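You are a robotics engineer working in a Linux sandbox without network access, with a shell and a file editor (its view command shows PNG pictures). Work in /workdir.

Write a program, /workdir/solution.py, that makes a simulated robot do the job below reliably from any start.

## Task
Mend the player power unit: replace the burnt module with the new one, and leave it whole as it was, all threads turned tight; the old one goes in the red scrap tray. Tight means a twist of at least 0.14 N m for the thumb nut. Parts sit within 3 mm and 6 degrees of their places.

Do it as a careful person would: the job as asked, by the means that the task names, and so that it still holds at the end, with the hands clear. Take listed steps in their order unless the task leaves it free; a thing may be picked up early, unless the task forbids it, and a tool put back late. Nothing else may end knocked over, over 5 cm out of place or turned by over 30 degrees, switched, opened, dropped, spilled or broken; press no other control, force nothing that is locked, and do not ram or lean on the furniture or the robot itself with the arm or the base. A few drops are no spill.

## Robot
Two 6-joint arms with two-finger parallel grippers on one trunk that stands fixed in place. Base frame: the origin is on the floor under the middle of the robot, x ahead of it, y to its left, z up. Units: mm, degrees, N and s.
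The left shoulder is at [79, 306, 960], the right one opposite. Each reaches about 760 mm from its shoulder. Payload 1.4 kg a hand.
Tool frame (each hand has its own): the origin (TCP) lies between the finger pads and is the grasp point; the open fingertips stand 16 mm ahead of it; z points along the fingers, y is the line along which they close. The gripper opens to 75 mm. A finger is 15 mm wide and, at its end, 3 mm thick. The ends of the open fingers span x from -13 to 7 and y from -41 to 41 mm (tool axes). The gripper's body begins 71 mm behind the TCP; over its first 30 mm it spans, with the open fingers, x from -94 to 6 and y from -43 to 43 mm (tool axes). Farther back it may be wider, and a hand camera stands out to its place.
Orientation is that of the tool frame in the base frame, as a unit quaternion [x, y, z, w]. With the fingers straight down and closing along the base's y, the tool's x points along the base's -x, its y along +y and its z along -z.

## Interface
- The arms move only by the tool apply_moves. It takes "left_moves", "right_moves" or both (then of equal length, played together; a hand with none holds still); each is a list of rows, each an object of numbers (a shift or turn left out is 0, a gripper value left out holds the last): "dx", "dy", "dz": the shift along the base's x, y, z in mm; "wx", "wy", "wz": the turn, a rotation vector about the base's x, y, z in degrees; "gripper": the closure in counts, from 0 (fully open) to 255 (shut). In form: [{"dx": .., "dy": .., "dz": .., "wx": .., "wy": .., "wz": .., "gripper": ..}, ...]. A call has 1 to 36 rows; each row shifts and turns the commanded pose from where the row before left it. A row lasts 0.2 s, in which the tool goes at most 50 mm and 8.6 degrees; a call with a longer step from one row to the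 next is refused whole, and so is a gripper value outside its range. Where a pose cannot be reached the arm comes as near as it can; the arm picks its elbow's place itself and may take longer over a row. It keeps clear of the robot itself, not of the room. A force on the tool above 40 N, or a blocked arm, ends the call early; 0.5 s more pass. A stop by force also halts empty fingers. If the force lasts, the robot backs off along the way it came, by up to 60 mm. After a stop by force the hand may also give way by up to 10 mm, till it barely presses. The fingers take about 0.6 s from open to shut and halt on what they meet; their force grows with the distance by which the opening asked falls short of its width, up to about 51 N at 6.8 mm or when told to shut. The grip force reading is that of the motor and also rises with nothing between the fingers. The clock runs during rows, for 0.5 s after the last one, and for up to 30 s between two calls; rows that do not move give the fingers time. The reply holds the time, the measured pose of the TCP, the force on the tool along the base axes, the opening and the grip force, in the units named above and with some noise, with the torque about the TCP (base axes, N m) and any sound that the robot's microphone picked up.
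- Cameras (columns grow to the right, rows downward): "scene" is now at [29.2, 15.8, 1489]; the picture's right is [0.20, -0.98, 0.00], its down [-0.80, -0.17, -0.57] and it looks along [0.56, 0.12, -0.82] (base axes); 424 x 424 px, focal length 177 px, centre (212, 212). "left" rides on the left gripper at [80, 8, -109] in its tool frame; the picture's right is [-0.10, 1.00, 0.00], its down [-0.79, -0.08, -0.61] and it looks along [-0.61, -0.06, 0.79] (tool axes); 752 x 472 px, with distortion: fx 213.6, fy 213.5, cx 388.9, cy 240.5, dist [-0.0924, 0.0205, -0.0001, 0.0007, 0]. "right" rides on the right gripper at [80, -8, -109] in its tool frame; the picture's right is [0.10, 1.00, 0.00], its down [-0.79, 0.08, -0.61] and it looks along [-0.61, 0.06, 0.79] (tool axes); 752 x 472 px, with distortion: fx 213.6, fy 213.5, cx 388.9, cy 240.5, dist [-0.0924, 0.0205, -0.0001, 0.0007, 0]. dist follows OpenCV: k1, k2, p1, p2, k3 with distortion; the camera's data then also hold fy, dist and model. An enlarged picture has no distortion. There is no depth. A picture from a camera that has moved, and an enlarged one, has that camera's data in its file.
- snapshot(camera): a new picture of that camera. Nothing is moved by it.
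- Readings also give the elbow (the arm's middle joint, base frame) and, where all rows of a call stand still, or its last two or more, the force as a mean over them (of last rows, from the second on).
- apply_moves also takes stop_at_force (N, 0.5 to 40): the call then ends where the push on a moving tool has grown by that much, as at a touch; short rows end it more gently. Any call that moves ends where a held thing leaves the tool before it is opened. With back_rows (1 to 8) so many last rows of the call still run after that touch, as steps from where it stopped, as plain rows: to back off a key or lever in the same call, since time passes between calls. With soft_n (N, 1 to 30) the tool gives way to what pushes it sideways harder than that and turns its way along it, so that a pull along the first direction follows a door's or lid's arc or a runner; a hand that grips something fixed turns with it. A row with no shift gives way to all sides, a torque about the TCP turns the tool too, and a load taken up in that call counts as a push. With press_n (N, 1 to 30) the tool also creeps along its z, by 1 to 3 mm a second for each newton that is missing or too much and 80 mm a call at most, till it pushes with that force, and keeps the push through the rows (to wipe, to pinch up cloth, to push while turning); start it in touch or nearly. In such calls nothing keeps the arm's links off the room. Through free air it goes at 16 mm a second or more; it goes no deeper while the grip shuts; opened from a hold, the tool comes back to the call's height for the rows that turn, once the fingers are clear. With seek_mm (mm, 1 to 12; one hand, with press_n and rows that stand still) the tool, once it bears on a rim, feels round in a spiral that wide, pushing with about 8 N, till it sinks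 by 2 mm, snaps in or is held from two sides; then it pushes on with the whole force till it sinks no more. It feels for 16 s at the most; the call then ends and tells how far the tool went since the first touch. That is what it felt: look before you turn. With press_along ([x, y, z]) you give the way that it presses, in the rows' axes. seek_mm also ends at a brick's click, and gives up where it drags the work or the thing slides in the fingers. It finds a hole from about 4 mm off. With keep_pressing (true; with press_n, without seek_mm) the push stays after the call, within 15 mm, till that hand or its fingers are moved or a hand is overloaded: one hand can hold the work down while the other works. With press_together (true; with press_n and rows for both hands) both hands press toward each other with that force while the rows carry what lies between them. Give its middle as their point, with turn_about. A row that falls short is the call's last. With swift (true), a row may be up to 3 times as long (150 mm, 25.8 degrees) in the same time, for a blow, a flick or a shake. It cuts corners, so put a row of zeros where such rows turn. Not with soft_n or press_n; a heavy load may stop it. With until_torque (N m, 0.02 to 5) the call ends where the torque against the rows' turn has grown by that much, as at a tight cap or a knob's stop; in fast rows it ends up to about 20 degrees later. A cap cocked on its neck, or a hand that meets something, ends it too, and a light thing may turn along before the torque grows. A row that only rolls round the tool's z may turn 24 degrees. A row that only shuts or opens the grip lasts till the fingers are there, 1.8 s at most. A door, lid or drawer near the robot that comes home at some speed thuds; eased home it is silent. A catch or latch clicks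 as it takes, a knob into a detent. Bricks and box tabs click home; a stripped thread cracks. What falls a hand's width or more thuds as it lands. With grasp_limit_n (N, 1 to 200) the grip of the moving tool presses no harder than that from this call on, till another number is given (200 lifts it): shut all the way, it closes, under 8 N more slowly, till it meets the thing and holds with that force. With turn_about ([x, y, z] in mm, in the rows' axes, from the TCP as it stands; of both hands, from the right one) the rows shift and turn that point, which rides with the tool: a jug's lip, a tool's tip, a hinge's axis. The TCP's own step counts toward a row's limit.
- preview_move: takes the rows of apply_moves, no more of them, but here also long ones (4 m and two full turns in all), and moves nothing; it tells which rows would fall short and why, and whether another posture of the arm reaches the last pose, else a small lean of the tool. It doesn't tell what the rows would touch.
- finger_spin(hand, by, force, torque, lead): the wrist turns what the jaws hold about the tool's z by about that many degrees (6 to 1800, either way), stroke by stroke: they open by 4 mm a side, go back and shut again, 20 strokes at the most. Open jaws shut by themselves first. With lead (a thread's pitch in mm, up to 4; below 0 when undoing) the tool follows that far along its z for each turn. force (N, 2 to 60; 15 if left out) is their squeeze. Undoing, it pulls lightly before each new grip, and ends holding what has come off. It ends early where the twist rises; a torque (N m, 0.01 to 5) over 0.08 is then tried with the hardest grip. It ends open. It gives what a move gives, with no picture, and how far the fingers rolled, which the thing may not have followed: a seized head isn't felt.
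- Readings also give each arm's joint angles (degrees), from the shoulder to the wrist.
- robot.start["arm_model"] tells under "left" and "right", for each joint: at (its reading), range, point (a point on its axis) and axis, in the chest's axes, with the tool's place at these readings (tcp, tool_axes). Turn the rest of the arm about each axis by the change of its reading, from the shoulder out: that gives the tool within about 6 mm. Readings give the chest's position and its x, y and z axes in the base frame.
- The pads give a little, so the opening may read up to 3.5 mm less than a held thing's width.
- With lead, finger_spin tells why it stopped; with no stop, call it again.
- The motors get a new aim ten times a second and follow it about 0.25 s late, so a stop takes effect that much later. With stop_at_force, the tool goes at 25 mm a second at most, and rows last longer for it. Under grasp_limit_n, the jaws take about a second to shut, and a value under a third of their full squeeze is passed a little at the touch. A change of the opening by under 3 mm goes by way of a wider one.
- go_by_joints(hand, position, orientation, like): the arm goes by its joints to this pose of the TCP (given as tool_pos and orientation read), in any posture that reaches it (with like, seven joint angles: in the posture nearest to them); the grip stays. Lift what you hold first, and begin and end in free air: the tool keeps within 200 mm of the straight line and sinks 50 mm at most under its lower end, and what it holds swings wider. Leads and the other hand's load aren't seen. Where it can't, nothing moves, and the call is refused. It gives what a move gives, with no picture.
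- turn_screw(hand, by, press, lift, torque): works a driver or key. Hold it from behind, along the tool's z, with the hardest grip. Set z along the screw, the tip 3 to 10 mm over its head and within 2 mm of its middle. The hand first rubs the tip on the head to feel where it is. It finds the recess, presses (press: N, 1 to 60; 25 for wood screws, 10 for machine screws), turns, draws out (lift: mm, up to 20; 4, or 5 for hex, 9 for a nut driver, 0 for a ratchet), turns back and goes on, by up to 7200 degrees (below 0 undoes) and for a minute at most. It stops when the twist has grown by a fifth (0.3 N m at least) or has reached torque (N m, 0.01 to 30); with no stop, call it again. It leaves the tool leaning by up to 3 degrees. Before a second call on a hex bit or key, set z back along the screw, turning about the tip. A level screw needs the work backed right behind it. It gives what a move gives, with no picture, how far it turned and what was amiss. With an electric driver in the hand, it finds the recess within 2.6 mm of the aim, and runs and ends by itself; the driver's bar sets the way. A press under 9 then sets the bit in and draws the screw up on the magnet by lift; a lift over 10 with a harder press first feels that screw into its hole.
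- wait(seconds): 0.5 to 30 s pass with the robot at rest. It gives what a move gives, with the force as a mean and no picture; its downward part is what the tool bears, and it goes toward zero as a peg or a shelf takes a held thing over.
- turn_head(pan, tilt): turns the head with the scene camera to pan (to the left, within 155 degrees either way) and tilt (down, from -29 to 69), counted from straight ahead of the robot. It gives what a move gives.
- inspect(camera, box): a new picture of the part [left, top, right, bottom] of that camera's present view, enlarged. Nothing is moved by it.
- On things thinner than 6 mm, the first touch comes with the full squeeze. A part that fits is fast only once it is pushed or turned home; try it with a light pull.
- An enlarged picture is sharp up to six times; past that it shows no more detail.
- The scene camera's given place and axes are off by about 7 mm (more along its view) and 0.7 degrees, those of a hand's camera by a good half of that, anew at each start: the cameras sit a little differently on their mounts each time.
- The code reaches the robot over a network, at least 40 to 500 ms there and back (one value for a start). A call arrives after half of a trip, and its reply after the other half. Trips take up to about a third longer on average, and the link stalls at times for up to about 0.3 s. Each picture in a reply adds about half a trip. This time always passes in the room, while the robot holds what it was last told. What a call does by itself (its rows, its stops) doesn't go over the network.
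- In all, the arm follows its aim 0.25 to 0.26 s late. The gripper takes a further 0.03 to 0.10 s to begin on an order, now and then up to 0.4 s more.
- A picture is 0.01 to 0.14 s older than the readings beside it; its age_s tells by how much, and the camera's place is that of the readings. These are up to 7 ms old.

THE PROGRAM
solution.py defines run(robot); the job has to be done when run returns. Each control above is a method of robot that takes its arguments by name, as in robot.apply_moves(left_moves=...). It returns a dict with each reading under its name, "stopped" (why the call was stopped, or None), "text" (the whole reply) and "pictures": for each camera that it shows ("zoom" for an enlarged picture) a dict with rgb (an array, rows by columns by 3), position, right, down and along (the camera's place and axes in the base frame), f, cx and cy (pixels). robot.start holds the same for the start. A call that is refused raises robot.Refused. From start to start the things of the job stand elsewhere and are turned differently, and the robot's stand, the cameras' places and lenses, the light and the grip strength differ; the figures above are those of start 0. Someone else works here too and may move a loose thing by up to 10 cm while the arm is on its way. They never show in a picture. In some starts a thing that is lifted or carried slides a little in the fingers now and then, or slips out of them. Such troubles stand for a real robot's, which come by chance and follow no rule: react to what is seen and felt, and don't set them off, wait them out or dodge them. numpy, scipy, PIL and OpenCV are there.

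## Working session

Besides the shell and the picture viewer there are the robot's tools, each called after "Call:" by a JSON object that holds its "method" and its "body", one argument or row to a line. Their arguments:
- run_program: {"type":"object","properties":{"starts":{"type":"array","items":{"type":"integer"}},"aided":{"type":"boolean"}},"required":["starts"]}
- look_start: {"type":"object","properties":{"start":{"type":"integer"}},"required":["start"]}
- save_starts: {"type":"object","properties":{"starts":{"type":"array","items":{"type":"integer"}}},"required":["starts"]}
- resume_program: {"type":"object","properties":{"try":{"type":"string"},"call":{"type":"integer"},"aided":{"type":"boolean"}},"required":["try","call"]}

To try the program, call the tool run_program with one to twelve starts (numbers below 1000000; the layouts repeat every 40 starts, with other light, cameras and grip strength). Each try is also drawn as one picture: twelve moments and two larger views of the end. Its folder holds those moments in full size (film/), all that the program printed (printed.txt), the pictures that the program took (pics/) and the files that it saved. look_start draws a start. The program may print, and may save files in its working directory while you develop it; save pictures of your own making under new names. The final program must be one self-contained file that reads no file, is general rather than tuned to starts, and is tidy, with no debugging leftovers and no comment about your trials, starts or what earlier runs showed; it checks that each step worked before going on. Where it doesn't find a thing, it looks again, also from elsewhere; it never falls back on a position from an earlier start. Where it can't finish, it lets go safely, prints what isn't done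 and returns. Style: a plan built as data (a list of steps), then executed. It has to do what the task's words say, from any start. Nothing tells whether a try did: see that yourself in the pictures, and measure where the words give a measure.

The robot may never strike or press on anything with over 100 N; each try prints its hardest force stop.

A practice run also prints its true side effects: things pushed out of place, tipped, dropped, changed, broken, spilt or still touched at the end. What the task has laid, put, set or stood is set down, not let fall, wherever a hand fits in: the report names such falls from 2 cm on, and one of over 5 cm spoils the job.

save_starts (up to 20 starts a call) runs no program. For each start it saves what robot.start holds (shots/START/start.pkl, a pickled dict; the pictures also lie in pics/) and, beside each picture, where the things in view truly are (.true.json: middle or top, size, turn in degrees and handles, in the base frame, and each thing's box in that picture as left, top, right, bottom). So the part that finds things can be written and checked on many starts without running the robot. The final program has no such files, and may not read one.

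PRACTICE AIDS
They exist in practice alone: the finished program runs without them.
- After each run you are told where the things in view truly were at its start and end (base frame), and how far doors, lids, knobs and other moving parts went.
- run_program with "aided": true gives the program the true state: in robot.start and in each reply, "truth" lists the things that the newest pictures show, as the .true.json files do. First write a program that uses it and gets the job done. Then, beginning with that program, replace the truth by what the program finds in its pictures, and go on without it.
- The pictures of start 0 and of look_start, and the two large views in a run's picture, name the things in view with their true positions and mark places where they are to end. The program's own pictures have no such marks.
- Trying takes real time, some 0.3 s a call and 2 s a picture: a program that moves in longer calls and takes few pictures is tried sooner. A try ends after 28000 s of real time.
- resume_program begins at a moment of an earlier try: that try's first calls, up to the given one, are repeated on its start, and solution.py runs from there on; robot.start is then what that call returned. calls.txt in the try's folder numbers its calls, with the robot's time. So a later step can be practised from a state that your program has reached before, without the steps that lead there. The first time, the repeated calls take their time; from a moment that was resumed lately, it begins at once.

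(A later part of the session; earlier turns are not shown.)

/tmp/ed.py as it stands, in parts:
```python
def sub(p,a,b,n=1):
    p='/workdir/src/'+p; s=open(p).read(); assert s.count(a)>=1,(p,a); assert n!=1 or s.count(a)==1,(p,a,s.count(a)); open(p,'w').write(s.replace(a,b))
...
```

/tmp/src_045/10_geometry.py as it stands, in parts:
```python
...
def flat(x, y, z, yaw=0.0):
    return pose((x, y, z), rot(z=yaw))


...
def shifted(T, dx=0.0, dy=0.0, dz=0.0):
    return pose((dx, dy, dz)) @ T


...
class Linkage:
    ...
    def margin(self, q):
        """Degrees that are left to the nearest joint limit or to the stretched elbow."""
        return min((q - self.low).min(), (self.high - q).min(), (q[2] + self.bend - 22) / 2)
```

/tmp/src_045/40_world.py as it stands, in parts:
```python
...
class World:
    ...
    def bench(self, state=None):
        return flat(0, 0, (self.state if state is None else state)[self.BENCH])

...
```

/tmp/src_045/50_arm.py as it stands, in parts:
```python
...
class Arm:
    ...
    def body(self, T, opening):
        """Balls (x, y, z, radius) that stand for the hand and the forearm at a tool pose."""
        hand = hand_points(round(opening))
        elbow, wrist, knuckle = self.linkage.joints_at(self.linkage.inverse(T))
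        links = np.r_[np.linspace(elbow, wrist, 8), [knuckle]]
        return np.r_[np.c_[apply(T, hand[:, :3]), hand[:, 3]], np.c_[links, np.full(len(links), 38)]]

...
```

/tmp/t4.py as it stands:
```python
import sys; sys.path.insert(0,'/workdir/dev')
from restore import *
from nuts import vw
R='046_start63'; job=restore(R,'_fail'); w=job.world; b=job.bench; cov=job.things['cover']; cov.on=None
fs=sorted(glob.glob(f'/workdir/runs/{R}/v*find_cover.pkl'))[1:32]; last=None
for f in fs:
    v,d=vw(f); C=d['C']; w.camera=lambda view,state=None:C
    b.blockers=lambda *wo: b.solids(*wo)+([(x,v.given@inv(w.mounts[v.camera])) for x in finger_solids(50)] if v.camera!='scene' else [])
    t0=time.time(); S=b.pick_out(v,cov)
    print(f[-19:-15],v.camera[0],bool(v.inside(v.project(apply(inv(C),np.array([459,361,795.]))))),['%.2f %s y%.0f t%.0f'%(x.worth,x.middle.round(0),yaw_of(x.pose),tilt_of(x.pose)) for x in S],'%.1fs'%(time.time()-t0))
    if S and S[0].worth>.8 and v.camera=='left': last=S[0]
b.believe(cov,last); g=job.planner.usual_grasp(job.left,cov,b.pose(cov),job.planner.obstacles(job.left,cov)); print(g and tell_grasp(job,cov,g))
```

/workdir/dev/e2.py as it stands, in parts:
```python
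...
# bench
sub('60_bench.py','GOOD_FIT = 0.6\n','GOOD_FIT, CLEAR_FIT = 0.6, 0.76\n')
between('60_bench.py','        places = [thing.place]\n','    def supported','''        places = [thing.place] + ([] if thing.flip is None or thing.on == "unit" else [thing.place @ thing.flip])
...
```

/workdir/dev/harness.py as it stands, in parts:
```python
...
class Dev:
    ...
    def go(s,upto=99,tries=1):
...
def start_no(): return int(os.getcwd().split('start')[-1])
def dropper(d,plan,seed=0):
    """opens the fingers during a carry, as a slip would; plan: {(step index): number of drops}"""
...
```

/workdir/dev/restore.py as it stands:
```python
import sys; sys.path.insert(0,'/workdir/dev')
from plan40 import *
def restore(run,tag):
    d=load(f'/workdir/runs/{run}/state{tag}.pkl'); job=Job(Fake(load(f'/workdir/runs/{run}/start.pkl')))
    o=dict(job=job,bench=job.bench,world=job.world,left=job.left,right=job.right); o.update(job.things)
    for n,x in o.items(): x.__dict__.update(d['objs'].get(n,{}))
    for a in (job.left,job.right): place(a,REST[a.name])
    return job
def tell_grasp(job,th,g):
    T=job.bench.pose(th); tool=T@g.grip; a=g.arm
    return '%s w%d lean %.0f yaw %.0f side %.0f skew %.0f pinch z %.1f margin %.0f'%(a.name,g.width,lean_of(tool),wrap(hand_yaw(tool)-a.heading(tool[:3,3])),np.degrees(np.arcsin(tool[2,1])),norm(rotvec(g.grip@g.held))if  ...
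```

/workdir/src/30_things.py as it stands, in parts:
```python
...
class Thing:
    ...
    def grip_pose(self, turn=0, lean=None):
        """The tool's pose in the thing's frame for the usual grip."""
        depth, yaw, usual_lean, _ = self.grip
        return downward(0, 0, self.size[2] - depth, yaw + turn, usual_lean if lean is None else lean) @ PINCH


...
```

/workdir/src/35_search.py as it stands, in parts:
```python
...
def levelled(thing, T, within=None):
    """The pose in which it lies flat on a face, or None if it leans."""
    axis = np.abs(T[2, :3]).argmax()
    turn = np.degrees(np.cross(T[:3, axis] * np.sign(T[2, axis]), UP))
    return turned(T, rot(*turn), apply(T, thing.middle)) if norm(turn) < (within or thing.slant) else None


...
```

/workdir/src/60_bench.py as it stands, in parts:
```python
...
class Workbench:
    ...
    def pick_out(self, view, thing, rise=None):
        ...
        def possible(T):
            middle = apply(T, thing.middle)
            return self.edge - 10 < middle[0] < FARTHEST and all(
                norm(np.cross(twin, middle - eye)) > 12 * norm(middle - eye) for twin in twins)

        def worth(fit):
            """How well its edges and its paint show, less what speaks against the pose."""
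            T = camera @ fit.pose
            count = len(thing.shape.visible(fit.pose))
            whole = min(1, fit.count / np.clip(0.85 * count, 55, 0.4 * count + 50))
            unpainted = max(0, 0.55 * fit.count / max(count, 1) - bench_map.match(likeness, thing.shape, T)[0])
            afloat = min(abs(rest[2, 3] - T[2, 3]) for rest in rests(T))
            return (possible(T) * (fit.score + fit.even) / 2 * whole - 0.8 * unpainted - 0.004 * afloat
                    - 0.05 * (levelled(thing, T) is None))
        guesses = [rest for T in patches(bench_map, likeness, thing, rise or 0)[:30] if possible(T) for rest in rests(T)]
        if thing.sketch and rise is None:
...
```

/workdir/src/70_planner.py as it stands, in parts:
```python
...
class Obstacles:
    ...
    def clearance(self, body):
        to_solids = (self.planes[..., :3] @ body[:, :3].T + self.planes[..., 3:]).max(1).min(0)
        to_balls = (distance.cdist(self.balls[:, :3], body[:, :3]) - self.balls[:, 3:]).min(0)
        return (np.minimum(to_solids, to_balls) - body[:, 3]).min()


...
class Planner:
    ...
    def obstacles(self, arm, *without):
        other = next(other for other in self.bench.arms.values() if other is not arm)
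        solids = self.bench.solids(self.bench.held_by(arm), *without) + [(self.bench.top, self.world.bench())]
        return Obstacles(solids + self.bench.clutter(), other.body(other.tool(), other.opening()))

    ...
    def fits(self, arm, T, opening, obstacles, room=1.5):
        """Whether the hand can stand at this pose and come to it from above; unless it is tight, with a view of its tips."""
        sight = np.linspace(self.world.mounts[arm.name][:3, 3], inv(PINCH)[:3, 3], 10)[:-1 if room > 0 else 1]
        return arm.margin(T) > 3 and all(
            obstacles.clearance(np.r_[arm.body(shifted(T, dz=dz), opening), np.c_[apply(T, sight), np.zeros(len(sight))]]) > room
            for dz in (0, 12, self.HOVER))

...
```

```bash
cd /workdir; python3 - <<'E'
import sys; sys.path.insert(0,'dev')
from ed import *
sub('60_bench.py','''            return (possible(T) * (fit.score + fit.even) / 2 * whole - 0.8 * unpainted - 0.004 * afloat
                    - 0.05 * (levelled(thing, T) is None))
''','''            against = 0.8 * unpainted + 0.004 * afloat + 0.05 * (levelled(thing, T) is None)
            return possible(T) * (fit.score + fit.even) / 2 * whole - against * 250 / max(fit.count, 250)
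''')
E
python3 /tmp/t4.py | grep -v "\[\]"; awk '/===== 9/{f=1} /===== 10/{f=0} f' runs/046_start78/log.txt | grep -v "settle\|push<\|_tray\|_pad" | cut -c1-150 | grep "DROP\|find\|!!!\|shut_on\|let_go<\|grip<let_go\|heatsink" | awk '!/heatsink . sc/ || ++n%3==0' | head -70
```

```text
v050 l True ['0.91 [469. 361. 796.] y114 t11'] 3.2s
v051 s True ['0.98 [468. 360. 796.] y114 t12'] 6.8s
v053 l True ['0.87 [468. 363. 799.] y114 t11'] 4.1s
v060 l True ['0.83 [467. 361. 798.] y114 t12'] 4.4s
v064 l False ['0.43 [440. 222. 757.] y84 t9'] 1.6s
v076 s True ['0.98 [467. 361. 797.] y114 t12'] 8.7s
v078 l True ['0.76 [468. 362. 800.] y114 t11'] 1.6s
v097 l True ['0.85 [466. 366. 803.] y115 t11'] 5.8s
left w44 lean 17 yaw 15 side -10 skew 0 pinch z 71.3 margin 32
707.1 #309 l grip<shut_on U [-206.4   47.6    9. ] F [0.4, 0.4, 3.2] op 23.8   
708.4 #311 v125_heatsink l sc 1.00 n 178 d [ 0.6  0.  -1. ] [-0.4 -0.6 -0.2] 2.5s
   DROPPED heat sink [([-126.0, 65.0, 6.0], 180)]
!!!!! fit heat sink: the left arm DROP TEST row 10 of 16
727.2 #318 v128_find_heatsink l ['0.75 [504. 340. 755.] y58 t180', '0.55 [390. 145. 765.] y178 t90'] 38.8s
756.4 #320 v129_find_heatsink l ['0.99 [504. 340. 755.] y-123 t180', '0.58 [459. 296. 774.] y170 t149'] 8.3s
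775.8 #324 v131_heatsink l sc 1.00 n 70 d [ 0.1 -1.   0.8] [ 0.3 -0.4  0.3] 3.9s
785.5 #328 l grip<shut_on U [-124.6   67.7    9.7] F [1.9, 0.4, 1.6] op 23.9   
786.7 #331 v134_heatsink l sc 0.97 n 31 d [-0.6 -0.1 -0.8] [-0.1 -3.3  0.1] 1.9s
803.2 #337 l grip<let_go U [164.1 -62.4  10.9] F [-0.9, -0.3, -0.5] op 39.1 lead -1.7  
817.4 #342 v137_heatsink l sc 0.96 n 109 d [ 1.7  0.7 -1.4] [ 0.1 -0.2  0.2] 2.8s
828.7 #347 l grip<shut_on U [162.6 -61.7   9.6] F [0.3, -0.4, 0.8] op 36.0   
829.9 #350 v140_heatsink l sc 0.89 n 66 d [ 0.   0.1 -0. ] [ 0.1 -0.  -0.1] 1.3s
847.3 #357 l grip<let_go U [169.9 -30.7  10.9] F [-1.9, 1.1, 0.4] op 50.8 lead -3.9  
855.9 #363 v145_find_heatsink l ['0.93 [364.  67. 755.] y53 t180', '0.52 [386. 140. 767.] y-7 t138'] 26.4s
884.5 #367 v148_find_heatsink l ['0.84 [372.  69. 757.] y53 t166', '0.66 [392. 149. 769.] y173 t150'] 9.4s
884.5 #368 v149_heatsink l sc 0.89 n 111 d [-0.1  0.1  0.1] [ 0.1  0.2 -0. ] 3.3s
925.4 #376 l grip<shut_on U [157.9 -42.1  10.4] F [0.3, -0.7, 0.6] op 36.0   
926.7 #378 v152_heatsink l sc 0.96 n 75 d [-0.  -2.4  1. ] [ 0.8  0.  -0.8] 2.1s
944.4 #386 l grip<let_go U [166.8 -36.   11.7] F [0.1, 0.4, 0.1] op 50.9 lead -2.7  
945.9 #388 v155_heatsink l sc 0.95 n 237 d [ 2.9  0.3 -2.3] [ 0.7  0.5 -0.9] 5.2s
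971.8 #396 l grip<shut_on U [168.3 -33.2  21.7] F [0.1, 0.1, 0.3] op 35.9   
973.0 #398 v158_heatsink l sc 0.69 n 218 d [-0.2  0.  -1.1] [-0.1  0.7 -0.2] 2.3s
998.6 #406 l grip<let_go U [-254.5 -103.7   14. ] F [0.4, 0.4, 2.6] op 51.2 lead -2.2  
1000.2 #408 v161_heatsink l sc 0.91 n 198 d [ 1.2  0.4 -0.5] [-0.5 -0.5  0.9] 5.7s
!!!!! fit heat sink: the heat sink does not come into a good grip
1024.8 #415 l grip<shut_on U [-249.5  -99.9    8.4] F [-0.8, -0.6, 0.7] op 24.1   
1026.0 #417 v164_heatsink l sc 0.98 n 173 d [-6.   0.3 -4.9] [ 1.1  2.5 -0.7] 2.4s
1045.3 #425 v169_heatsink l sc 0.98 n 175 d [ 1.   0.6 -0.5] [-1.5 -0.1  1.8] 1.3s
1056.1 #431 l grip<let_go U [-19.4  -7.4  31.9] F [0.7, 0.8, 0.8] op 39.2 lead -1.5  
```

```bash
cd /workdir; cat > solution.py <<'F'
import sys; sys.path.insert(0,'/workdir/dev')
from harness import *
DROPS={44:{10:1},63:{4:1},41:{8:1},86:{5:1},65:{6:1},74:{2:1},95:{11:1},40:{3:1}}
def run(robot):
    d=Dev(robot); dropper(d,DROPS.get(start_no(),{}),start_no()); d.go(tries=2)
F
rm -rf /tmp/src_047; cp -r src /tmp/src_047
```

```text
(no output)
```

Call:
{"method": "run_program", "body": {
  "starts": [44,63,41,86,65,74,95,40],
  "aided": true
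}}

```text
start 44: the program ran to its end; ended at 1292 s after 639 calls; force stops 0; side effects: none; picture: runs/047_start44/film.png
truly, at the start (base frame, mm): power unit case middle [479.0, 111.0, 780.0], turned -123.0 degrees; heat sink middle [485.0, 131.0, 781.0], turned -123.0 degrees; vented cover middle [479.0, 111.0, 793.0], turned -123.0 degrees; new module middle [572.0, -168.0, 757.0], turned 180.0 degrees; thumb nut middle [522.0, 176.0, 809.0], turned -123.0 degrees; thumb nut middle [437.0, 46.0, 809.0], turned -123.0 degrees; red scrap tray top [467.0, -128.0, 754.0], turned -66.0 degrees; scrap tray middle [467.0, -128.0, 760.0], turned -66.0 degrees; parts pad middle [565.0, -105.0, 754.0], turned -90.0 degrees
truly, at the end (base frame, mm): power unit case middle [447.0, 233.0, 780.0], turned -90.0 degrees; heat sink middle [442.0, 253.0, 781.0], turned -90.0 degrees; vented cover middle [524.0, 621.0, 777.0], turned -51.0 degrees; new module middle [442.0, 253.0, 771.0], turned -90.0 degrees; heat sink clamp middle [442.0, 253.0, 789.0], turned -91.0 degrees; thumb nut middle [469.0, 389.0, 757.0], turned 103.0 degrees; thumb nut middle [517.0, 357.0, 757.0], turned -149.0 degrees; burnt module middle [459.0, -124.0, 761.0], turned -46.0 degrees; red scrap tray top [468.0, -129.0, 754.0], turned -66.0 degrees; power unit leaflet middle [489.0, -425.0, 883.0], turned -90.0 degrees; scrap tray middle [468.0, -129.0, 760.0], turned -66.0 degrees
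truly, parts that move: pump release button slides from 0 (shut) to 2 (open) mm: -0 at the start, -0 to -0 on the way, -0 at the end; pump plunger slides from 0 (shut) to 36 (open) mm: -0 at the start, -0 to -0 on the way, -0 at the end; narrow ribbon cable turns from -12 (shut) to 80 (open) degrees: 2 at the start, 2 to 2 on the way, 2 at the end; wide ribbon cable turns from -12 (shut) to 80 (open) degrees: -0 at the start, -0 to -0 on the way, -0 at the end; tweezers leg turns from 0 (shut) to 4 (open) degrees: -0 at the start, -0 to -0 on the way, -0 at the end
take_off clamp: the right arm stopped in row 3 (right hand): the arm was blocked (hand on something outside); the commanded pose is now the measured one
take_off clamp: the right arm stopped in row 3 (right hand): the arm was blocked (hand on something outside); the commanded pose is now the measured one
take_off clamp: the right arm stopped in row 3 (right hand): the arm was blocked (hand on something outside); the commanded pose is now the measured one
take_off clamp: the right arm stopped in row 3 (right hand): the arm was blocked (hand on something outside); the commanded pose is now the measured one
take_off clamp: the right arm stopped in row 3 (right hand): the arm was blocked (hand on something outside); the commanded pose is now the measured one
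take_off clamp: the right arm stopped in row 3 (right hand): the arm was blocked (hand on something outside); the commanded pose is now the measured one
take_off clamp: the right arm stopped in row 3 (right hand): the arm was blocked (hand on something outside); the commanded pose is now the measured one
take_off clamp: the right arm stopped in row 3 (right hand): the arm was blocked (hand on something outside); the commanded pose is now the measured one
fit new module: the new module has slipped out of the fingers
fit new module: the right arm stopped in row 2 (right hand): the held thing left the tool; the commanded pose is now the measured one
fit clamp: the left arm DROP TEST row 10 of 17
fit cover: the cover does not show where it lay
fit cover: the cover lies where neither hand can get at it
fit cover: the cover lies where neither hand can get at it
fit cover: the cover lies where neither hand can get at it
fit cover: the cover lies where neither hand can get at it
fit cover: the cover lies where neither hand can get at it
fit cover: the cover lies where neither hand can get at it
fit cover: the cover lies where neither hand can get at it
fit cover: the cover lies where neither hand can get at it
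fit cover: the cover lies where neither hand can get at it
fit cover: the cover lies where neither hand can get at it
fit cover: the cover lies where neither hand can get at it

start 63: the program ran to its end; ended at 1896 s after 615 calls; force stops 0; side effects: none; picture: runs/047_start63/film.png
truly, at the start (base frame, mm): power unit case middle [474.0, 182.0, 780.0], turned -39.0 degrees; vented cover middle [474.0, 182.0, 793.0], turned -39.0 degrees; new module middle [536.0, -120.0, 757.0], turned 75.0 degrees; heat sink clamp middle [455.0, 190.0, 789.0], turned -39.0 degrees; thumb nut middle [414.0, 231.0, 809.0], turned -39.0 degrees; thumb nut middle [535.0, 133.0, 809.0], turned -39.0 degrees; red scrap tray top [440.0, -75.0, 754.0], turned -90.0 degrees; scrap tray middle [440.0, -75.0, 760.0], turned -90.0 degrees; parts pad middle [565.0, -55.0, 754.0], turned -90.0 degrees; power unit leaflet middle [489.0, -375.0, 883.0], turned -90.0 degrees
truly, at the end (base frame, mm): power unit case middle [428.0, 226.0, 780.0], turned -96.0 degrees; heat sink middle [424.0, 246.0, 781.0], turned -96.0 degrees; vented cover middle [472.0, 329.0, 796.0], turned -77.0 degrees; new module middle [536.0, -120.0, 757.0], turned 75.0 degrees; heat sink clamp middle [424.0, 246.0, 789.0], turned -96.0 degrees; thumb nut middle [456.0, 385.0, 757.0], turned 105.0 degrees; thumb nut middle [399.0, 382.0, 757.0], turned -110.0 degrees; burnt module middle [424.0, 246.0, 771.0], turned -96.0 degrees; red scrap tray top [440.0, -75.0, 754.0], turned -90.0 degrees; power unit leaflet middle [489.0, -375.0, 883.0], turned -90.0 degrees; scrap tray middle [440.0, -75.0, 760.0], turned -90.0 degrees
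truly, parts that move: tweezers leg turns from 0 (shut) to 4 (open) degrees: -0 at the start, -0 to -0 on the way, -0 at the end; pump release button slides from 0 (shut) to 2 (open) mm: -0 at the start, -0 to -0 on the way, -0 at the end; pump plunger slides from 0 (shut) to 36 (open) mm: -0 at the start, -0 to -0 on the way, -0 at the end; narrow ribbon cable turns from -12 (shut) to 80 (open) degrees: 2 at the start, 2 to 2 on the way, 2 at the end; wide ribbon cable turns from -12 (shut) to 80 (open) degrees: -0 at the start, -0 to -0 on the way, -0 at the end; top grey drawer unit drawer slides from 0 (shut) to 455 (open) mm: 0 at the start, 0 to 0 on the way, 0 at the end
take_off cover: the left arm DROP TEST row 6 of 16
take_off cover: the cover is not to be found
take_off cover: the cover is not to be found
take_off cover: the cover is not to be found
take_off cover: the cover is not to be found
take_off cover: the cover is not to be found
take_off cover: the cover is not to be found
take_off cover: the cover is not to be found
take_off cover: the cover lies where neither hand can get at it
take_off cover: the cover is not to be found
take_off cover: the cover is not to be found
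take_off cover: the cover lies where neither hand can get at it

start 41: the program ran to its end; ended at 1459 s after 764 calls; force stops 0; side effects: none; picture: runs/047_start41/film.png
truly, at the start (base frame, mm): power unit case middle [401.0, 130.0, 780.0], turned -71.0 degrees; heat sink middle [389.0, 147.0, 781.0], turned -71.0 degrees; vented cover middle [401.0, 130.0, 793.0], turned -71.0 degrees; new module middle [479.0, -115.0, 757.0], turned -117.0 degrees; thumb nut middle [376.0, 204.0, 809.0], turned -71.0 degrees; thumb nut middle [426.0, 56.0, 809.0], turned -71.0 degrees; red scrap tray top [369.0, -72.0, 754.0], turned -71.0 degrees; scrap tray middle [369.0, -72.0, 760.0], turned -71.0 degrees; parts pad middle [465.0, -55.0, 754.0], turned -90.0 degrees; power unit leaflet middle [373.0, -362.0, 883.0], turned -92.0 degrees; soldering iron middle [618.0, -155.0, 789.0], turned 0.0 degrees; player front panel middle [672.0, 172.0, 789.0], turned -5.0 degrees; large cross screwdriver middle [624.0, 126.0, 795.0], turned -178.0 degrees; solder reel middle [586.0, -228.0, 761.0], turned 0.0 degrees; iron stand middle [629.0, -155.0, 779.0], turned -90.0 degrees; steel rule middle [711.0, 278.0, 751.0], turned -172.0 degrees
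truly, at the end (base frame, mm): power unit case middle [395.0, 127.0, 780.0], turned -71.0 degrees; heat sink middle [383.0, 143.0, 781.0], turned -71.0 degrees; vented cover middle [396.0, 127.0, 793.0], turned -71.0 degrees; new module middle [383.0, 144.0, 771.0], turned -71.0 degrees; heat sink clamp middle [383.0, 144.0, 789.0], turned -71.0 degrees; thumb nut middle [370.0, 200.0, 809.0], turned -49.0 degrees; thumb nut middle [421.0, 53.0, 809.0], turned 159.0 degrees; burnt module middle [368.0, -73.0, 761.0], turned -69.0 degrees; red scrap tray top [365.0, -70.0, 754.0], turned -71.0 degrees; power unit leaflet middle [373.0, -362.0, 883.0], turned -92.0 degrees; scrap tray middle [365.0, -70.0, 760.0], turned -71.0 degrees
truly, parts that move: meter dial turns from 0 (shut) to 180 (open) degrees: 90 at the start, 90 to 90 on the way, 90 at the end; pump release button slides from 0 (shut) to 2 (open) mm: -0 at the start, -0 to -0 on the way, -0 at the end; pump plunger slides from 0 (shut) to 36 (open) mm: -0 at the start, -0 to -0 on the way, -0 at the end; tweezers leg turns from 0 (shut) to 4 (open) degrees: -0 at the start, -0 to -0 on the way, -0 at the end; narrow ribbon cable turns from -12 (shut) to 80 (open) degrees: 2 at the start, 2 to 2 on the way, 2 at the end; wide ribbon cable turns from -12 (shut) to 80 (open) degrees: -0 at the start, -0 to -0 on the way, -0 at the end
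fit new module: the left arm DROP TEST row 13 of 22
fit new module: the new module is not where it was taken to be
fit new module: the new module is not where it was taken to be
reached step 16 1459.0 #764

start 86: the program ran to its end; ended at 1382 s after 668 calls; force stops 0; side effects: none; picture: runs/047_start86/film.png
truly, at the start (base frame, mm): power unit case middle [486.0, 116.0, 780.0], turned -107.0 degrees; heat sink middle [486.0, 137.0, 781.0], turned -107.0 degrees; vented cover middle [486.0, 116.0, 793.0], turned -107.0 degrees; new module middle [544.0, -161.0, 757.0], turned -145.0 degrees; thumb nut middle [508.0, 191.0, 809.0], turned -107.0 degrees; thumb nut middle [463.0, 42.0, 809.0], turned -107.0 degrees; red scrap tray top [440.0, -125.0, 754.0], turned -90.0 degrees; scrap tray middle [440.0, -125.0, 760.0], turned -90.0 degrees; parts pad middle [565.0, -105.0, 754.0], turned -90.0 degrees; power unit leaflet middle [474.0, -406.0, 883.0], turned -90.0 degrees
truly, at the end (base frame, mm): power unit case middle [480.0, 122.0, 780.0], turned -106.0 degrees; heat sink middle [480.0, 143.0, 781.0], turned -106.0 degrees; vented cover middle [480.0, 121.0, 793.0], turned -106.0 degrees; new module middle [480.0, 143.0, 771.0], turned -106.0 degrees; heat sink clamp middle [480.0, 143.0, 789.0], turned -106.0 degrees; thumb nut middle [502.0, 197.0, 809.0], turned 147.0 degrees; thumb nut middle [458.0, 47.0, 809.0], turned -117.0 degrees; burnt module middle [447.0, -128.0, 761.0], turned -47.0 degrees; red scrap tray top [441.0, -126.0, 754.0], turned -90.0 degrees; power unit leaflet middle [474.0, -406.0, 883.0], turned -90.0 degrees; scrap tray middle [441.0, -126.0, 760.0], turned -90.0 degrees
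truly, parts that move: narrow ribbon cable turns from -12 (shut) to 80 (open) degrees: 2 at the start, 2 to 2 on the way, 2 at the end; pump release button slides from 0 (shut) to 2 (open) mm: -0 at the start, -0 to -0 on the way, -0 at the end; pump plunger slides from 0 (shut) to 36 (open) mm: -0 at the start, -0 to -0 on the way, -0 at the end; wide ribbon cable turns from -12 (shut) to 80 (open) degrees: -0 at the start, -0 to -0 on the way, -0 at the end; tweezers leg turns from 0 (shut) to 4 (open) degrees: -0 at the start, -0 to -0 on the way, -0 at the end
take_off clamp: the left arm DROP TEST row 19 of 21
reached step 16 1381.8 #668

start 65: the program ran to its end; ended at 1363 s after 715 calls; force stops 0; side effects: none; picture: runs/047_start65/film.png
truly, at the start (base frame, mm): power unit case middle [414.0, 43.0, 780.0], turned -83.0 degrees; heat sink middle [405.0, 62.0, 781.0], turned -83.0 degrees; vented cover middle [414.0, 43.0, 793.0], turned -83.0 degrees; new module middle [542.0, -243.0, 760.0], turned -130.0 degrees; thumb nut middle [404.0, 121.0, 809.0], turned -83.0 degrees; thumb nut middle [424.0, -34.0, 809.0], turned -83.0 degrees; red scrap tray top [414.0, -193.0, 754.0], turned 51.0 degrees; scrap tray middle [414.0, -193.0, 760.0], turned 51.0 degrees; parts pad middle [514.0, -204.0, 754.0], turned -90.0 degrees
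truly, at the end (base frame, mm): power unit case middle [409.0, 47.0, 780.0], turned -82.0 degrees; heat sink middle [400.0, 66.0, 781.0], turned -82.0 degrees; vented cover middle [410.0, 46.0, 793.0], turned -82.0 degrees; new module middle [400.0, 66.0, 771.0], turned -81.0 degrees; heat sink clamp middle [400.0, 66.0, 789.0], turned -82.0 degrees; thumb nut middle [398.0, 124.0, 809.0], turned -175.0 degrees; thumb nut middle [420.0, -30.0, 809.0], turned 150.0 degrees; burnt module middle [418.0, -198.0, 761.0], turned -56.0 degrees; red scrap tray top [416.0, -196.0, 754.0], turned 51.0 degrees; power unit leaflet middle [432.0, -523.0, 883.0], turned -90.0 degrees; scrap tray middle [416.0, -196.0, 760.0], turned 51.0 degrees; parts pad middle [514.0, -204.0, 754.0], turned -90.0 degrees
truly, parts that move: meter dial turns from 0 (shut) to 180 (open) degrees: 90 at the start, 90 to 90 on the way, 90 at the end; narrow ribbon cable turns from -12 (shut) to 80 (open) degrees: 2 at the start, 2 to 2 on the way, 2 at the end; wide ribbon cable turns from -12 (shut) to 80 (open) degrees: -0 at the start, -0 to -0 on the way, -0 at the end; pump release button slides from 0 (shut) to 2 (open) mm: -0 at the start, -0 to -0 on the way, -0 at the end; pump plunger slides from 0 (shut) to 36 (open) mm: -0 at the start, -0 to -0 on the way, -0 at the end; tweezers leg turns from 0 (shut) to 4 (open) degrees: -0 at the start, -0 to -0 on the way, -0 at the end
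take_off heat sink: the left arm DROP TEST row 2 of 14
fit new module: the new module is not where it was taken to be
reached step 16 1363.1 #715

start 74: the program ran to its end; ended at 1234 s after 708 calls; force stops 0; side effects: none; picture: runs/047_start74/film.png
truly, at the start (base frame, mm): power unit case middle [521.0, 98.0, 780.0], turned -88.0 degrees; vented cover middle [521.0, 98.0, 793.0], turned -88.0 degrees; new module middle [651.0, 7.0, 757.0], turned 101.0 degrees; thumb nut middle [519.0, 176.0, 809.0], turned -88.0 degrees; thumb nut middle [523.0, 20.0, 809.0], turned -88.0 degrees; red scrap tray top [540.0, -75.0, 754.0], turned -90.0 degrees; scrap tray middle [540.0, -75.0, 760.0], turned -90.0 degrees; power unit leaflet middle [568.0, -359.0, 883.0], turned -92.0 degrees
truly, at the end (base frame, mm): power unit case middle [514.0, 98.0, 780.0], turned -88.0 degrees; heat sink middle [508.0, 117.0, 781.0], turned -88.0 degrees; vented cover middle [515.0, 97.0, 793.0], turned -88.0 degrees; new module middle [508.0, 117.0, 771.0], turned -88.0 degrees; heat sink clamp middle [508.0, 117.0, 789.0], turned -88.0 degrees; thumb nut middle [512.0, 176.0, 809.0], turned 83.0 degrees; thumb nut middle [517.0, 20.0, 809.0], turned -131.0 degrees; burnt module middle [544.0, -75.0, 761.0], turned -38.0 degrees; red scrap tray top [541.0, -76.0, 754.0], turned -90.0 degrees; power unit leaflet middle [568.0, -359.0, 883.0], turned -92.0 degrees
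truly, parts that move: tweezers leg turns from 0 (shut) to 4 (open) degrees: -0 at the start, -0 to -0 on the way, -0 at the end; pump release button slides from 0 (shut) to 2 (open) mm: -0 at the start, -0 to -0 on the way, -0 at the end; pump plunger slides from 0 (shut) to 36 (open) mm: -0 at the start, -0 to -0 on the way, -0 at the end
unscrew left nut: the left arm DROP TEST row 2 of 12
unscrew right nut: the right nut has slipped out of the fingers
unscrew right nut: the left arm stopped in row 3 (left hand): the held thing left the tool; the commanded pose is now the measured one
scrap burnt module: the left arm stopped in row 9 (left hand): the held thing left the tool; the commanded pose is now the measured one
reached step 16 1233.8 #708

start 95: the program ran to its end; ended at 1545 s after 775 calls; force stops 0; side effects: none; picture: runs/047_start95/film.png
truly, at the start (base frame, mm): power unit case middle [485.0, 339.0, 780.0], turned -112.0 degrees; vented cover middle [485.0, 339.0, 793.0], turned -112.0 degrees; new module middle [497.0, -53.0, 763.0], turned -28.0 degrees; thumb nut middle [514.0, 411.0, 809.0], turned -112.0 degrees; thumb nut middle [455.0, 267.0, 809.0], turned -112.0 degrees; red scrap tray top [443.0, 109.0, 754.0], turned 149.0 degrees; scrap tray middle [443.0, 109.0, 760.0], turned 149.0 degrees; parts pad middle [528.0, -51.0, 754.0], turned -92.0 degrees; power unit leaflet middle [489.0, -318.0, 883.0], turned -91.0 degrees
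truly, at the end (base frame, mm): power unit case middle [481.0, 328.0, 780.0], turned -113.0 degrees; heat sink middle [484.0, 349.0, 781.0], turned -113.0 degrees; vented cover middle [481.0, 327.0, 793.0], turned -113.0 degrees; new module middle [484.0, 349.0, 771.0], turned -113.0 degrees; heat sink clamp middle [484.0, 349.0, 789.0], turned -113.0 degrees; thumb nut middle [512.0, 400.0, 809.0], turned -134.0 degrees; thumb nut middle [451.0, 256.0, 809.0], turned 119.0 degrees; burnt module middle [445.0, 106.0, 761.0], turned -27.0 degrees; red scrap tray top [443.0, 109.0, 754.0], turned 149.0 degrees; power unit leaflet middle [489.0, -318.0, 883.0], turned -91.0 degrees; scrap tray middle [443.0, 109.0, 760.0], turned 149.0 degrees
truly, parts that move: tweezers leg turns from 0 (shut) to 4 (open) degrees: -0 at the start, -0 to -0 on the way, -0 at the end; meter dial turns from 0 (shut) to 180 (open) degrees: 90 at the start, 90 to 90 on the way, 90 at the end; pump release button slides from 0 (shut) to 2 (open) mm: -0 at the start, -0 to -0 on the way, -0 at the end; pump plunger slides from 0 (shut) to 36 (open) mm: -0 at the start, -0 to -0 on the way, -0 at the end; narrow ribbon cable turns from -12 (shut) to 80 (open) degrees: 2 at the start, 2 to 2 on the way, 2 at the end; wide ribbon cable turns from -12 (shut) to 80 (open) degrees: -0 at the start, -0 to -0 on the way, -0 at the end
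fit heat sink: the heat sink does not lie flat on its seat
fit cover: the left arm DROP TEST row 6 of 16
screw_on left nut: the left nut is not where it was taken to be
reached step 16 1544.5 #775

start 40: the program ran to its end; ended at 1210 s after 749 calls; force stops 0; side effects: none; picture: runs/047_start40/film.png
truly, at the start (base frame, mm): power unit case middle [528.0, 250.0, 780.0], turned -125.0 degrees; vented cover middle [528.0, 250.0, 793.0], turned -125.0 degrees; new module middle [508.0, -144.0, 757.0], turned 54.0 degrees; thumb nut middle [572.0, 314.0, 809.0], turned -125.0 degrees; red scrap tray top [507.0, 42.0, 754.0], turned 117.0 degrees; scrap tray middle [507.0, 42.0, 760.0], turned 117.0 degrees; parts pad middle [615.0, -105.0, 754.0], turned -90.0 degrees
truly, at the end (base frame, mm): power unit case middle [524.0, 248.0, 780.0], turned -126.0 degrees; heat sink middle [531.0, 268.0, 781.0], turned -126.0 degrees; vented cover middle [525.0, 249.0, 793.0], turned -126.0 degrees; new module middle [531.0, 268.0, 771.0], turned -126.0 degrees; heat sink clamp middle [531.0, 268.0, 789.0], turned -126.0 degrees; thumb nut middle [570.0, 312.0, 809.0], turned -129.0 degrees; thumb nut middle [479.0, 185.0, 809.0], turned -180.0 degrees; burnt module middle [511.0, 41.0, 761.0], turned -30.0 degrees; red scrap tray top [507.0, 42.0, 754.0], turned 117.0 degrees; power unit leaflet middle [539.0, -425.0, 883.0], turned -90.0 degrees
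truly, parts that move: tweezers leg turns from 0 (shut) to 4 (open) degrees: -0 at the start, -0 to -0 on the way, -0 at the end; pump release button slides from 0 (shut) to 2 (open) mm: -0 at the start, -0 to -0 on the way, -0 at the end; pump plunger slides from 0 (shut) to 36 (open) mm: -0 at the start, -0 to -0 on the way, -0 at the end; narrow ribbon cable turns from -12 (shut) to 80 (open) degrees: 2 at the start, 2 to 2 on the way, 2 at the end; top grey drawer unit drawer slides from 0 (shut) to 455 (open) mm: 0 at the start, 0 to 0 on the way, 0 at the end; wide ribbon cable turns from -12 (shut) to 80 (open) degrees: -0 at the start, -0 to -0 on the way, -0 at the end
unscrew right nut: the left arm DROP TEST row 8 of 17
reached step 16 1210.4 #749
```

```bash
cd /workdir; awk '/===== 5/{f=1} f' runs/047_start44/log.txt | cut -c1-200 | head -42; echo ...;  awk '/===== 11/{f=1} f' runs/047_start44/log.txt | cut -c1-170 | head -22
```

```text
===== 5 ('take_off', 'clamp') 374.4 #184 04:39:53 cpu 65
380.4 #185 l travel<stand_back U [-197.6 -208.8  224.9] F [0.1, 0.4, 0.4] op 58.4   
384.9 #186 r travel<hold_unit U [ 67.6 -16.5 128.5] F [-1.3, -0.5, 0.6] op 39.8   
384.9 #187 v056_fingers r sc 0.94 n 114 d [-6.2  1.2  3.7] [ 0.2  0.1 -0.1] 0.4s
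384.9 #188 v057_case r sc 0.81 n 347 d [  7.1  11.6 -35.8] [-4.9 -3.4 -0.3] 3.3s
391.5 #189 r travel<hold_unit U [31.1  7.9 71. ] F [-1.1, -0.6, 0.9] op 0.2   
391.5 #190 v058_case r sc 0.89 n 303 d [-7.   0.   8.5] [-0.1  0.4  0. ] 0.9s
394.0 #191 r settle<hold_unit U [33.5  3.2 36.5] F [0.1, -0.6, 0.5] op 0.2   
394.9 #192 r settle<hold_unit U [33.1  6.4 39.1] F [0.2, 0.5, -0.2] op 0.2   
396.4 #193 r sink<hold_unit U [29.4  8.7 35.7] F [-0.6, -0.6, 0.9] op 0.2   
397.8 #194 r push<hold_unit U [28.3  9.  35.5] F [-0.5, -0.2, 1.4] op 0.2 lead -20.9  
399.6 #195 r push<hold_unit U [26.5  9.5 39.3] F [0.6, 0.1, 0.0] op 0.2 lead -51.6 stopped in row 3 (right hand): the arm was blocked (hand on something outside); the commanded pose is now the measure
!!!!! take_off clamp: the right arm stopped in row 3 (right hand): the arm was blocked (hand on something outside); the commanded pose is now the measured one
400.9 #196 r withdraw<recover U [29.1  8.4 69.4] F [-0.1, 0.1, -0.6] op 0.2   
403.0 #197 r travel<hold_unit U [ 62.  -17.5 125.7] F [0.8, 1.9, -1.0] op 39.8   
403.0 #198 v059_fingers r sc 0.93 n 114 d [-0.   0.   0.1] [ 0.1  0.  -0. ] 0.1s
403.0 #199 v060_case r sc 0.90 n 335 d [ 2.2 -2.3 -4.9] [-0.4 -0.6  0.2] 0.8s
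406.7 #200 r travel<hold_unit U [36.1  5.1 69.3] F [0.3, -0.3, 0.6] op 0.0   
406.7 #201 v061_case r sc 0.88 n 306 d [-2.2  2.4  4. ] [ 0.1  0.3 -0.1] 0.7s
409.1 #202 r settle<hold_unit U [30.8  4.8 40.8] F [-0.8, -0.6, 0.6] op 0.0   
410.6 #203 r sink<hold_unit U [28.2  6.5 35.9] F [-0.8, -1.2, 1.3] op 0.0   
411.9 #204 r push<hold_unit U [29.1  5.8 35.5] F [-0.4, -0.3, 2.0] op 0.0 lead -20.8  
413.7 #205 r push<hold_unit U [28.3  5.7 39.4] F [1.4, 0.2, -1.0] op 0.0 lead -51.2 stopped in row 3 (right hand): the arm was blocked (hand on something outside); the commanded pose is now the measur
!!!!! take_off clamp: the right arm stopped in row 3 (right hand): the arm was blocked (hand on something outside); the commanded pose is now the measured one
415.0 #206 r withdraw<recover U [30.2  5.1 67.7] F [2.0, 0.6, -0.2] op 0.0   
417.0 #207 r travel<hold_unit U [ 63.4 -19.3 125.2] F [1.0, 0.6, 0.0] op 39.8   
417.0 #208 v062_fingers r sc 0.97 n 114 d [-0.  0.  0.] [ 0.  0. -0.] 0.1s
417.0 #209 v063_case r sc 0.89 n 337 d [ 2.2 -2.  -4.1] [-0.3 -0.5  0.1] 0.9s
420.8 #210 r travel<hold_unit U [34.7  4.5 72. ] F [-0.5, -1.3, 0.9] op 0.0   
420.8 #211 v064_case r sc 0.88 n 313 d [-1.5  2.2  3.7] [ 0.2  0.3 -0.1] 0.8s
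423.3 #212 r settle<hold_unit U [31.8  4.1 39.7] F [0.3, -0.4, 1.0] op 0.0   
424.8 #213 r sink<hold_unit U [27.8  7.4 35.5] F [-0.7, -0.8, 1.1] op 0.0   
426.1 #214 r push<hold_unit U [27.9  7.5 35.5] F [-2.1, 0.5, 1.9] op 0.0 lead -21.0  
427.9 #215 r push<hold_unit U [26.2  8.5 39.2] F [-0.9, 0.3, -1.3] op 0.0 lead -51.7 stopped in row 3 (right hand): the arm was blocked (hand on something outside); the commanded pose is now the measu
!!!!! take_off clamp: the right arm stopped in row 3 (right hand): the arm was blocked (hand on something outside); the commanded pose is now the measured one
429.2 #216 r withdraw<recover U [28.7  6.8 68.9] F [0.6, 0.2, -0.7] op 0.0   
431.2 #217 r travel<hold_unit U [ 61.9 -20.9 126.3] F [1.0, 1.1, -1.1] op 40.0   
431.2 #218 v065_fingers r sc 0.99 n 114 d [-0.1  0.   0.1] [ 0.  0. -0.] 0.1s
431.2 #219 v066_case r sc 0.89 n 347 d [ 1.4 -1.5 -3.7] [-0.2 -0.4  0.2] 0.9s
434.9 #220 r travel<hold_unit U [34.3  7.  71. ] F [-0.2, -0.3, 0.5] op 0.0   
434.9 #221 v067_case r sc 0.90 n 309 d [-1.6  1.6  3.3] [ 0.1  0.3 -0.1] 0.8s
437.2 #222 r settle<hold_unit U [32.4  5.8 40.4] F [-0.9, -0.3, 0.1] op 0.0   
...
===== 11 ('fit', 'cover') 1104.7 #576 05:02:12 cpu 335
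1116.8 #577 l travel<close_in U [-309.4    4.9   78.5] F [-0.1, -0.2, -0.3] op 57.8   
1116.8 #578 v198_cover l sc 0.12 n 550 d [-6.1  5.4  3.4] [ 0.4 -0.7  6.5] 3.0s
!!!!! fit cover: the cover does not show where it lay
1121.2 #579 l withdraw<recover U [-309.     3.5  110.4] F [-0.5, -0.4, -0.4] op 57.8   
1124.0 #580 l travel<go_over U [-310.     4.3   99.5] F [1.7, 0.7, -0.2] op 50.1   
1124.0 #581 v199_find_cover l ['0.88 [524. 622. 771.] y129 t0'] 1.8s
1128.6 #582 l travel<go_over U [-364.2   28.3  133.9] F [1.7, 1.3, 0.2] op 50.1   
1128.6 #583 v200_find_cover l ['0.95 [522. 626. 771.] y130 t0'] 2.1s
1128.6 #584 v201_cover l sc 0.92 n 608 d [0.4 0.3 0.7] [-0.5 -0.6  0.1] 5.2s
      off cover on_seat [-396.06   64.49  -15.96] tilt 0.7 [([-388.0, 77.0, 27.0], 0)]
1137.9 #585 l travel<stand_back U [-200.6 -213.4  231.8] F [1.3, -0.1, 0.4] op 50.1   
!!!!! fit cover: the cover lies where neither hand can get at it
1141.4 #586 l travel<go_over U [-387.1   46.4  101.3] F [-1.7, -1.5, 0.0] op 50.1   
1141.4 #587 v202_find_cover l ['0.92 [520. 622. 771.] y130 t0', '0.49 [541. 597. 771.] y130 t0'] 1.7s
1145.4 #588 l travel<go_over U [-368.3   20.6  131.4] F [2.6, 0.7, 0.6] op 50.1   
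1145.4 #589 v203_find_cover l ['0.95 [523. 621. 771.] y129 t0'] 1.9s
1145.4 #590 v204_cover l sc 0.92 n 595 d [0.3 0.3 0.1] [ 0.1 -0.6 -0. ] 2.5s
      off cover on_seat [-391.67   65.2   -15.98] tilt 0.5 [([-388.0, 77.0, 27.0], 0)]
1153.8 #591 l travel<stand_back U [-198.1 -212.9  227.5] F [1.1, 0.3, 1.0] op 50.1   
!!!!! fit cover: the cover lies where neither hand can get at it
1157.3 #592 l travel<go_over U [-380.6   44.2  104.6] F [-1.9, -1.5, 0.0] op 50.1   
```

```bash
cd /workdir; awk '/===== 4/{f=1} f' runs/047_start63/log.txt | grep "DROPP\|find_cover . \['\|_cover\b.* sc\|!!!" | cut -c1-170 | head -40
```

```text
335.8 #161 v049_cover l sc 0.99 n 569 d [ 2.1 -0.3 -2.7] [-0.1  0.2 -0. ] 0.8s
338.3 #163 v050_cover l sc 0.99 n 535 d [-0.2  0.2  0.2] [0.  0.  0.1] 0.1s
344.7 #168 v051_cover l sc 0.99 n 502 d [-1.5  0.9  0.9] [ 0.2 -0.1  0.1] 0.6s
   DROPPED cover [([-107.0, 33.0, 46.0], 26)]
!!!!! take_off cover: the left arm DROP TEST row 6 of 16
354.0 #173 v052_find_cover l ['0.31 [479. 333. 777.] y103 t0'] 3.7s
360.8 #178 v053_find_cover s ['0.47 [478. 331. 777.] y101 t0'] 5.8s
377.1 #180 v055_find_cover l ['0.33 [471. 325. 787.] y103 t6'] 5.6s
!!!!! take_off cover: the cover is not to be found
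487.4 #220 v077_find_cover s ['0.46 [476. 335. 778.] y104 t0', '0.37 [484. 299. 778.] y-77 t0'] 7.6s
!!!!! take_off cover: the cover is not to be found
635.5 #263 v101_find_cover s ['0.46 [476. 336. 778.] y104 t0', '0.37 [484. 299. 778.] y-77 t0'] 22.0s
695.9 #279 v111_find_cover l ['0.55 [433. 207. 778.] y84 t0'] 4.9s
!!!!! take_off cover: the cover is not to be found
806.8 #307 v126_find_cover s ['0.46 [476. 336. 778.] y104 t0', '0.37 [484. 299. 778.] y-77 t0'] 12.2s
825.3 #309 v128_find_cover l ['0.36 [472. 329. 787.] y104 t4'] 6.1s
!!!!! take_off cover: the cover is not to be found
954.3 #351 v151_find_cover s ['0.46 [476. 336. 778.] y104 t0', '0.37 [484. 299. 778.] y-77 t0'] 9.2s
1051.0 #382 v171_find_cover r ['0.34 [ 415. -245.  816.] y90 t0'] 4.1s
1086.9 #392 v176_find_cover r ['0.30 [ 491. -187.  938.] y7 t17'] 7.9s
!!!!! take_off cover: the cover is not to be found
1115.9 #400 v178_find_cover s ['0.47 [475. 336. 778.] y104 t0', '0.37 [484. 299. 778.] y-77 t0'] 15.2s
1138.4 #404 v181_find_cover l ['0.30 [475. 337. 792.] y-76 t0'] 2.7s
!!!!! take_off cover: the cover is not to be found
1249.1 #442 v202_find_cover s ['0.42 [476. 332. 778.] y102 t0'] 9.1s
1265.0 #444 v204_find_cover l ['0.36 [478. 325. 778.] y104 t0'] 3.9s
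1271.3 #446 v205_find_cover l ['0.93 [483. 328. 799.] y104 t25'] 3.1s
!!!!! take_off cover: the cover is not to be found
1376.4 #484 v226_find_cover s ['0.47 [475. 336. 778.] y104 t0', '0.37 [484. 299. 778.] y-77 t0'] 5.8s
1484.6 #519 v248_find_cover l ['0.90 [479. 337. 799.] y104 t25'] 3.7s
1484.6 #520 v249_cover l sc 0.97 n 561 d [0.2 0.2 0. ] [0. 0. 0.] 2.9s
!!!!! take_off cover: the cover lies where neither hand can get at it
1507.5 #528 v251_find_cover s ['0.46 [475. 336. 777.] y104 t0', '0.37 [484. 299. 777.] y-77 t0'] 5.9s
!!!!! take_off cover: the cover is not to be found
1676.5 #570 v275_find_cover s ['0.47 [475. 336. 777.] y104 t0', '0.37 [484. 299. 777.] y-77 t0'] 11.6s
1702.6 #572 v277_find_cover l ['0.40 [477. 327. 777.] y104 t0'] 6.8s
1712.3 #574 v278_find_cover l ['0.93 [484. 329. 797.] y104 t25'] 4.6s
1793.1 #597 v292_find_cover r ['0.33 [409. 102. 791.] y90 t0'] 5.7s
!!!!! take_off cover: the cover is not to be found
1873.0 #612 v301_find_cover l ['0.87 [479. 332. 802.] y104 t25'] 5.8s
```

```bash
cd /workdir; for f in runs/04[567]*/log.txt; do echo -n "$(dirname $f | cut -c6-): "; grep "push<hold_unit" $f | awk 'NR%2==0' | sed 's/.*F \[[^,]*,[^,]*, \([-0-9.]*\)\].*lead \([-0-9.]*\) *\(stopped\)*.*/\1N \2 \3;/' | tr '\n' ' '; grep "heard: pop" $f | sed 's/.*lead \([-0-9.]*\).*/pop \1/' | tr '\n' ' '; echo; done; grep -n "def give" -A14 src/10_geometry.py; cat > /tmp/t5.py <<'E'
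import sys; sys.path.insert(0,'/workdir/dev')
from restore import *
for R,P in (('047_start44',None),('047_start63',1)):
    job=restore(R,'_fail'); w=job.world; b=job.bench; cov=job.things['cover']; p=job.planner; a=job.left
    if P is None: T=flat(523,621,w.bench()[2,3],129)
    else:
        from nuts import vw
        v,d=vw(f'/workdir/runs/{R}/v249_cover.pkl'); T=d['C']@d['fit'][0]
    b.put(cov,'bench',T); ob=p.obstacles(a,cov); print(R,'edge',b.edge,T[:3,:3])
    for turn in (0,180):
      for lean in (-10,0,15,30):
        G=T@cov.grip_pose(turn,lean); print(turn,lean,'margin %.0f'%a.margin(G),[round(ob.clearance(a.body(shifted(G,dz=dz),58)),1) for dz in(0,12,32)],p.fits(a,G,58,ob))
E
python3 /tmp/t5.py
```

```text
045_start53: 4.0N -53.3 ; pop 11.6 pop 11.4 
045_start72: 4.3N -51.7 ; pop 12.7 pop 16.0 
045_start73: 3.4N -54.8 ; pop 11.5 pop 15.5 
045_start76: 4.8N -56.1 ; pop 14.1 pop 19.3 
046_start44: 
046_start45: 5.9N -51.0 ; pop 12.4 pop 12.3 
046_start49: 5.6N -53.0 ; pop 10.8 pop 14.6 
046_start53: 7.2N -53.1 ; pop 11.6 pop 15.7 
046_start60: 5.6N -51.1 ; pop 7.1 pop 10.7 
046_start63: 
046_start69: 5.8N -53.3 ; 4.0N -53.2 ; pop 10.3 pop 17.7 
046_start78: 5.7N -52.3 ; 397.7 #174 l grip<shut_on U [-19.7  -4.6  48.8] F [0.1, -0.2, 0.8] op 10.4   ['heard: pop'] pop 14.2 
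047_start40: 3.3N -53.1 ; pop 7.4 pop 14.6 
047_start41: 4.6N -50.1 ; pop 5.2 454.7 #225 l grip<shut_on U [-19.8  -6.   26.4] F [-0.8, -0.6, 1.3] op 18.8   ['heard: pop'] 
047_start44: 0.0N -51.6 stopped; -1.0N -51.2 stopped; -1.3N -51.7 stopped; 0.6N -51.8 stopped; 0.0N -52.1 stopped; 0.1N -52.0 stopped; -0.3N -51.7 stopped; -0.3N -52.2 stopped; 4.9N -51.8 ; pop 14.8 pop 7.2 
047_start63: 
047_start65: 5.5N -49.9 ; 4.5N -50.0 ; pop 8.6 pop 11.5 
047_start74: 5.3N -57.4 ; pop 18.7 pop 23.6 pop 5.9 
047_start86: 4.7N -53.9 ; 5.8N -53.8 ; pop 7.5 pop 15.4 
047_start95: 4.2N -62.1 ; 4.0N -62.0 ; pop 6.9 pop 17.4 
149:    def give(self, q, force):
150-        """Degrees by which the soft joints must be aimed ahead for the tool to push with this force."""
151-        place = self.forward(q)[:3, 3]
152-        levers = np.array([self.forward(q + 0.01 * e)[:3, 3] - place for e in np.eye(6)]) / np.radians(10)
153-        return np.degrees(levers @ force / JOINT_STIFFNESS)
154-
155-    def margin(self, q):
156-        """Degrees that are left to the nearest joint limit or to the stretched elbow."""
157-        return min((q - self.low).min(), (self.high - q).min(), (q[2] + self.bend - 22) / 2)
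047_start44 edge 341.0 [[-0.63 -0.78  0.  ]
 [ 0.78 -0.63  0.  ]
 [ 0.    0.    1.  ]]
0 -10 margin -62 [np.float64(40.2), np.float64(45.7), np.float64(45.7)] False
0 0 margin -63 [np.float64(41.0), np.float64(42.2), np.float64(44.1)] False
0 15 margin -65 [np.float64(31.3), np.float64(34.0), np.float64(39.0)] False
0 30 margin -163 [np.float64(-26.4), np.float64(26.7), np.float64(34.6)] False
180 -10 margin -162 [np.float64(-36.8), np.float64(12.5), np.float64(29.6)] False
180 0 margin -97 [np.float64(-8.5), np.float64(-8.8), np.float64(-10.7)] False
180 15 margin -18 [np.float64(26.6), np.float64(31.4), np.float64(36.2)] False
180 30 margin 16 [np.float64(35.7), np.float64(38.6), np.float64(41.4)] True
047_start63 edge 342.5 [[-0.24 -0.88  0.41]
 [ 0.97 -0.23  0.09]
 [ 0.02  0.42  0.91]]
0 -10 margin -51 [np.float64(29.0), np.float64(32.7), np.float64(40.7)] False
0 0 margin -52 [np.float64(32.6), np.float64(35.1), np.float64(40.2)] False
0 15 margin -59 [np.float64(11.2), np.float64(23.2), np.float64(39.8)] False
0 30 margin -105 [np.float64(-26.4), np.float64(-18.0), np.float64(-16.3)] False
180 -10 margin -95 [np.float64(-17.8), np.float64(-16.1), np.float64(-14.5)] False
180 0 margin -54 [np.float64(17.7), np.float64(26.5), np.float64(38.4)] False
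180 15 margin -1 [np.float64(32.3), np.float64(36.9), np.float64(39.1)] False
180 30 margin 18 [np.float64(35.2), np.float64(36.4), np.float64(39.4)] True
```

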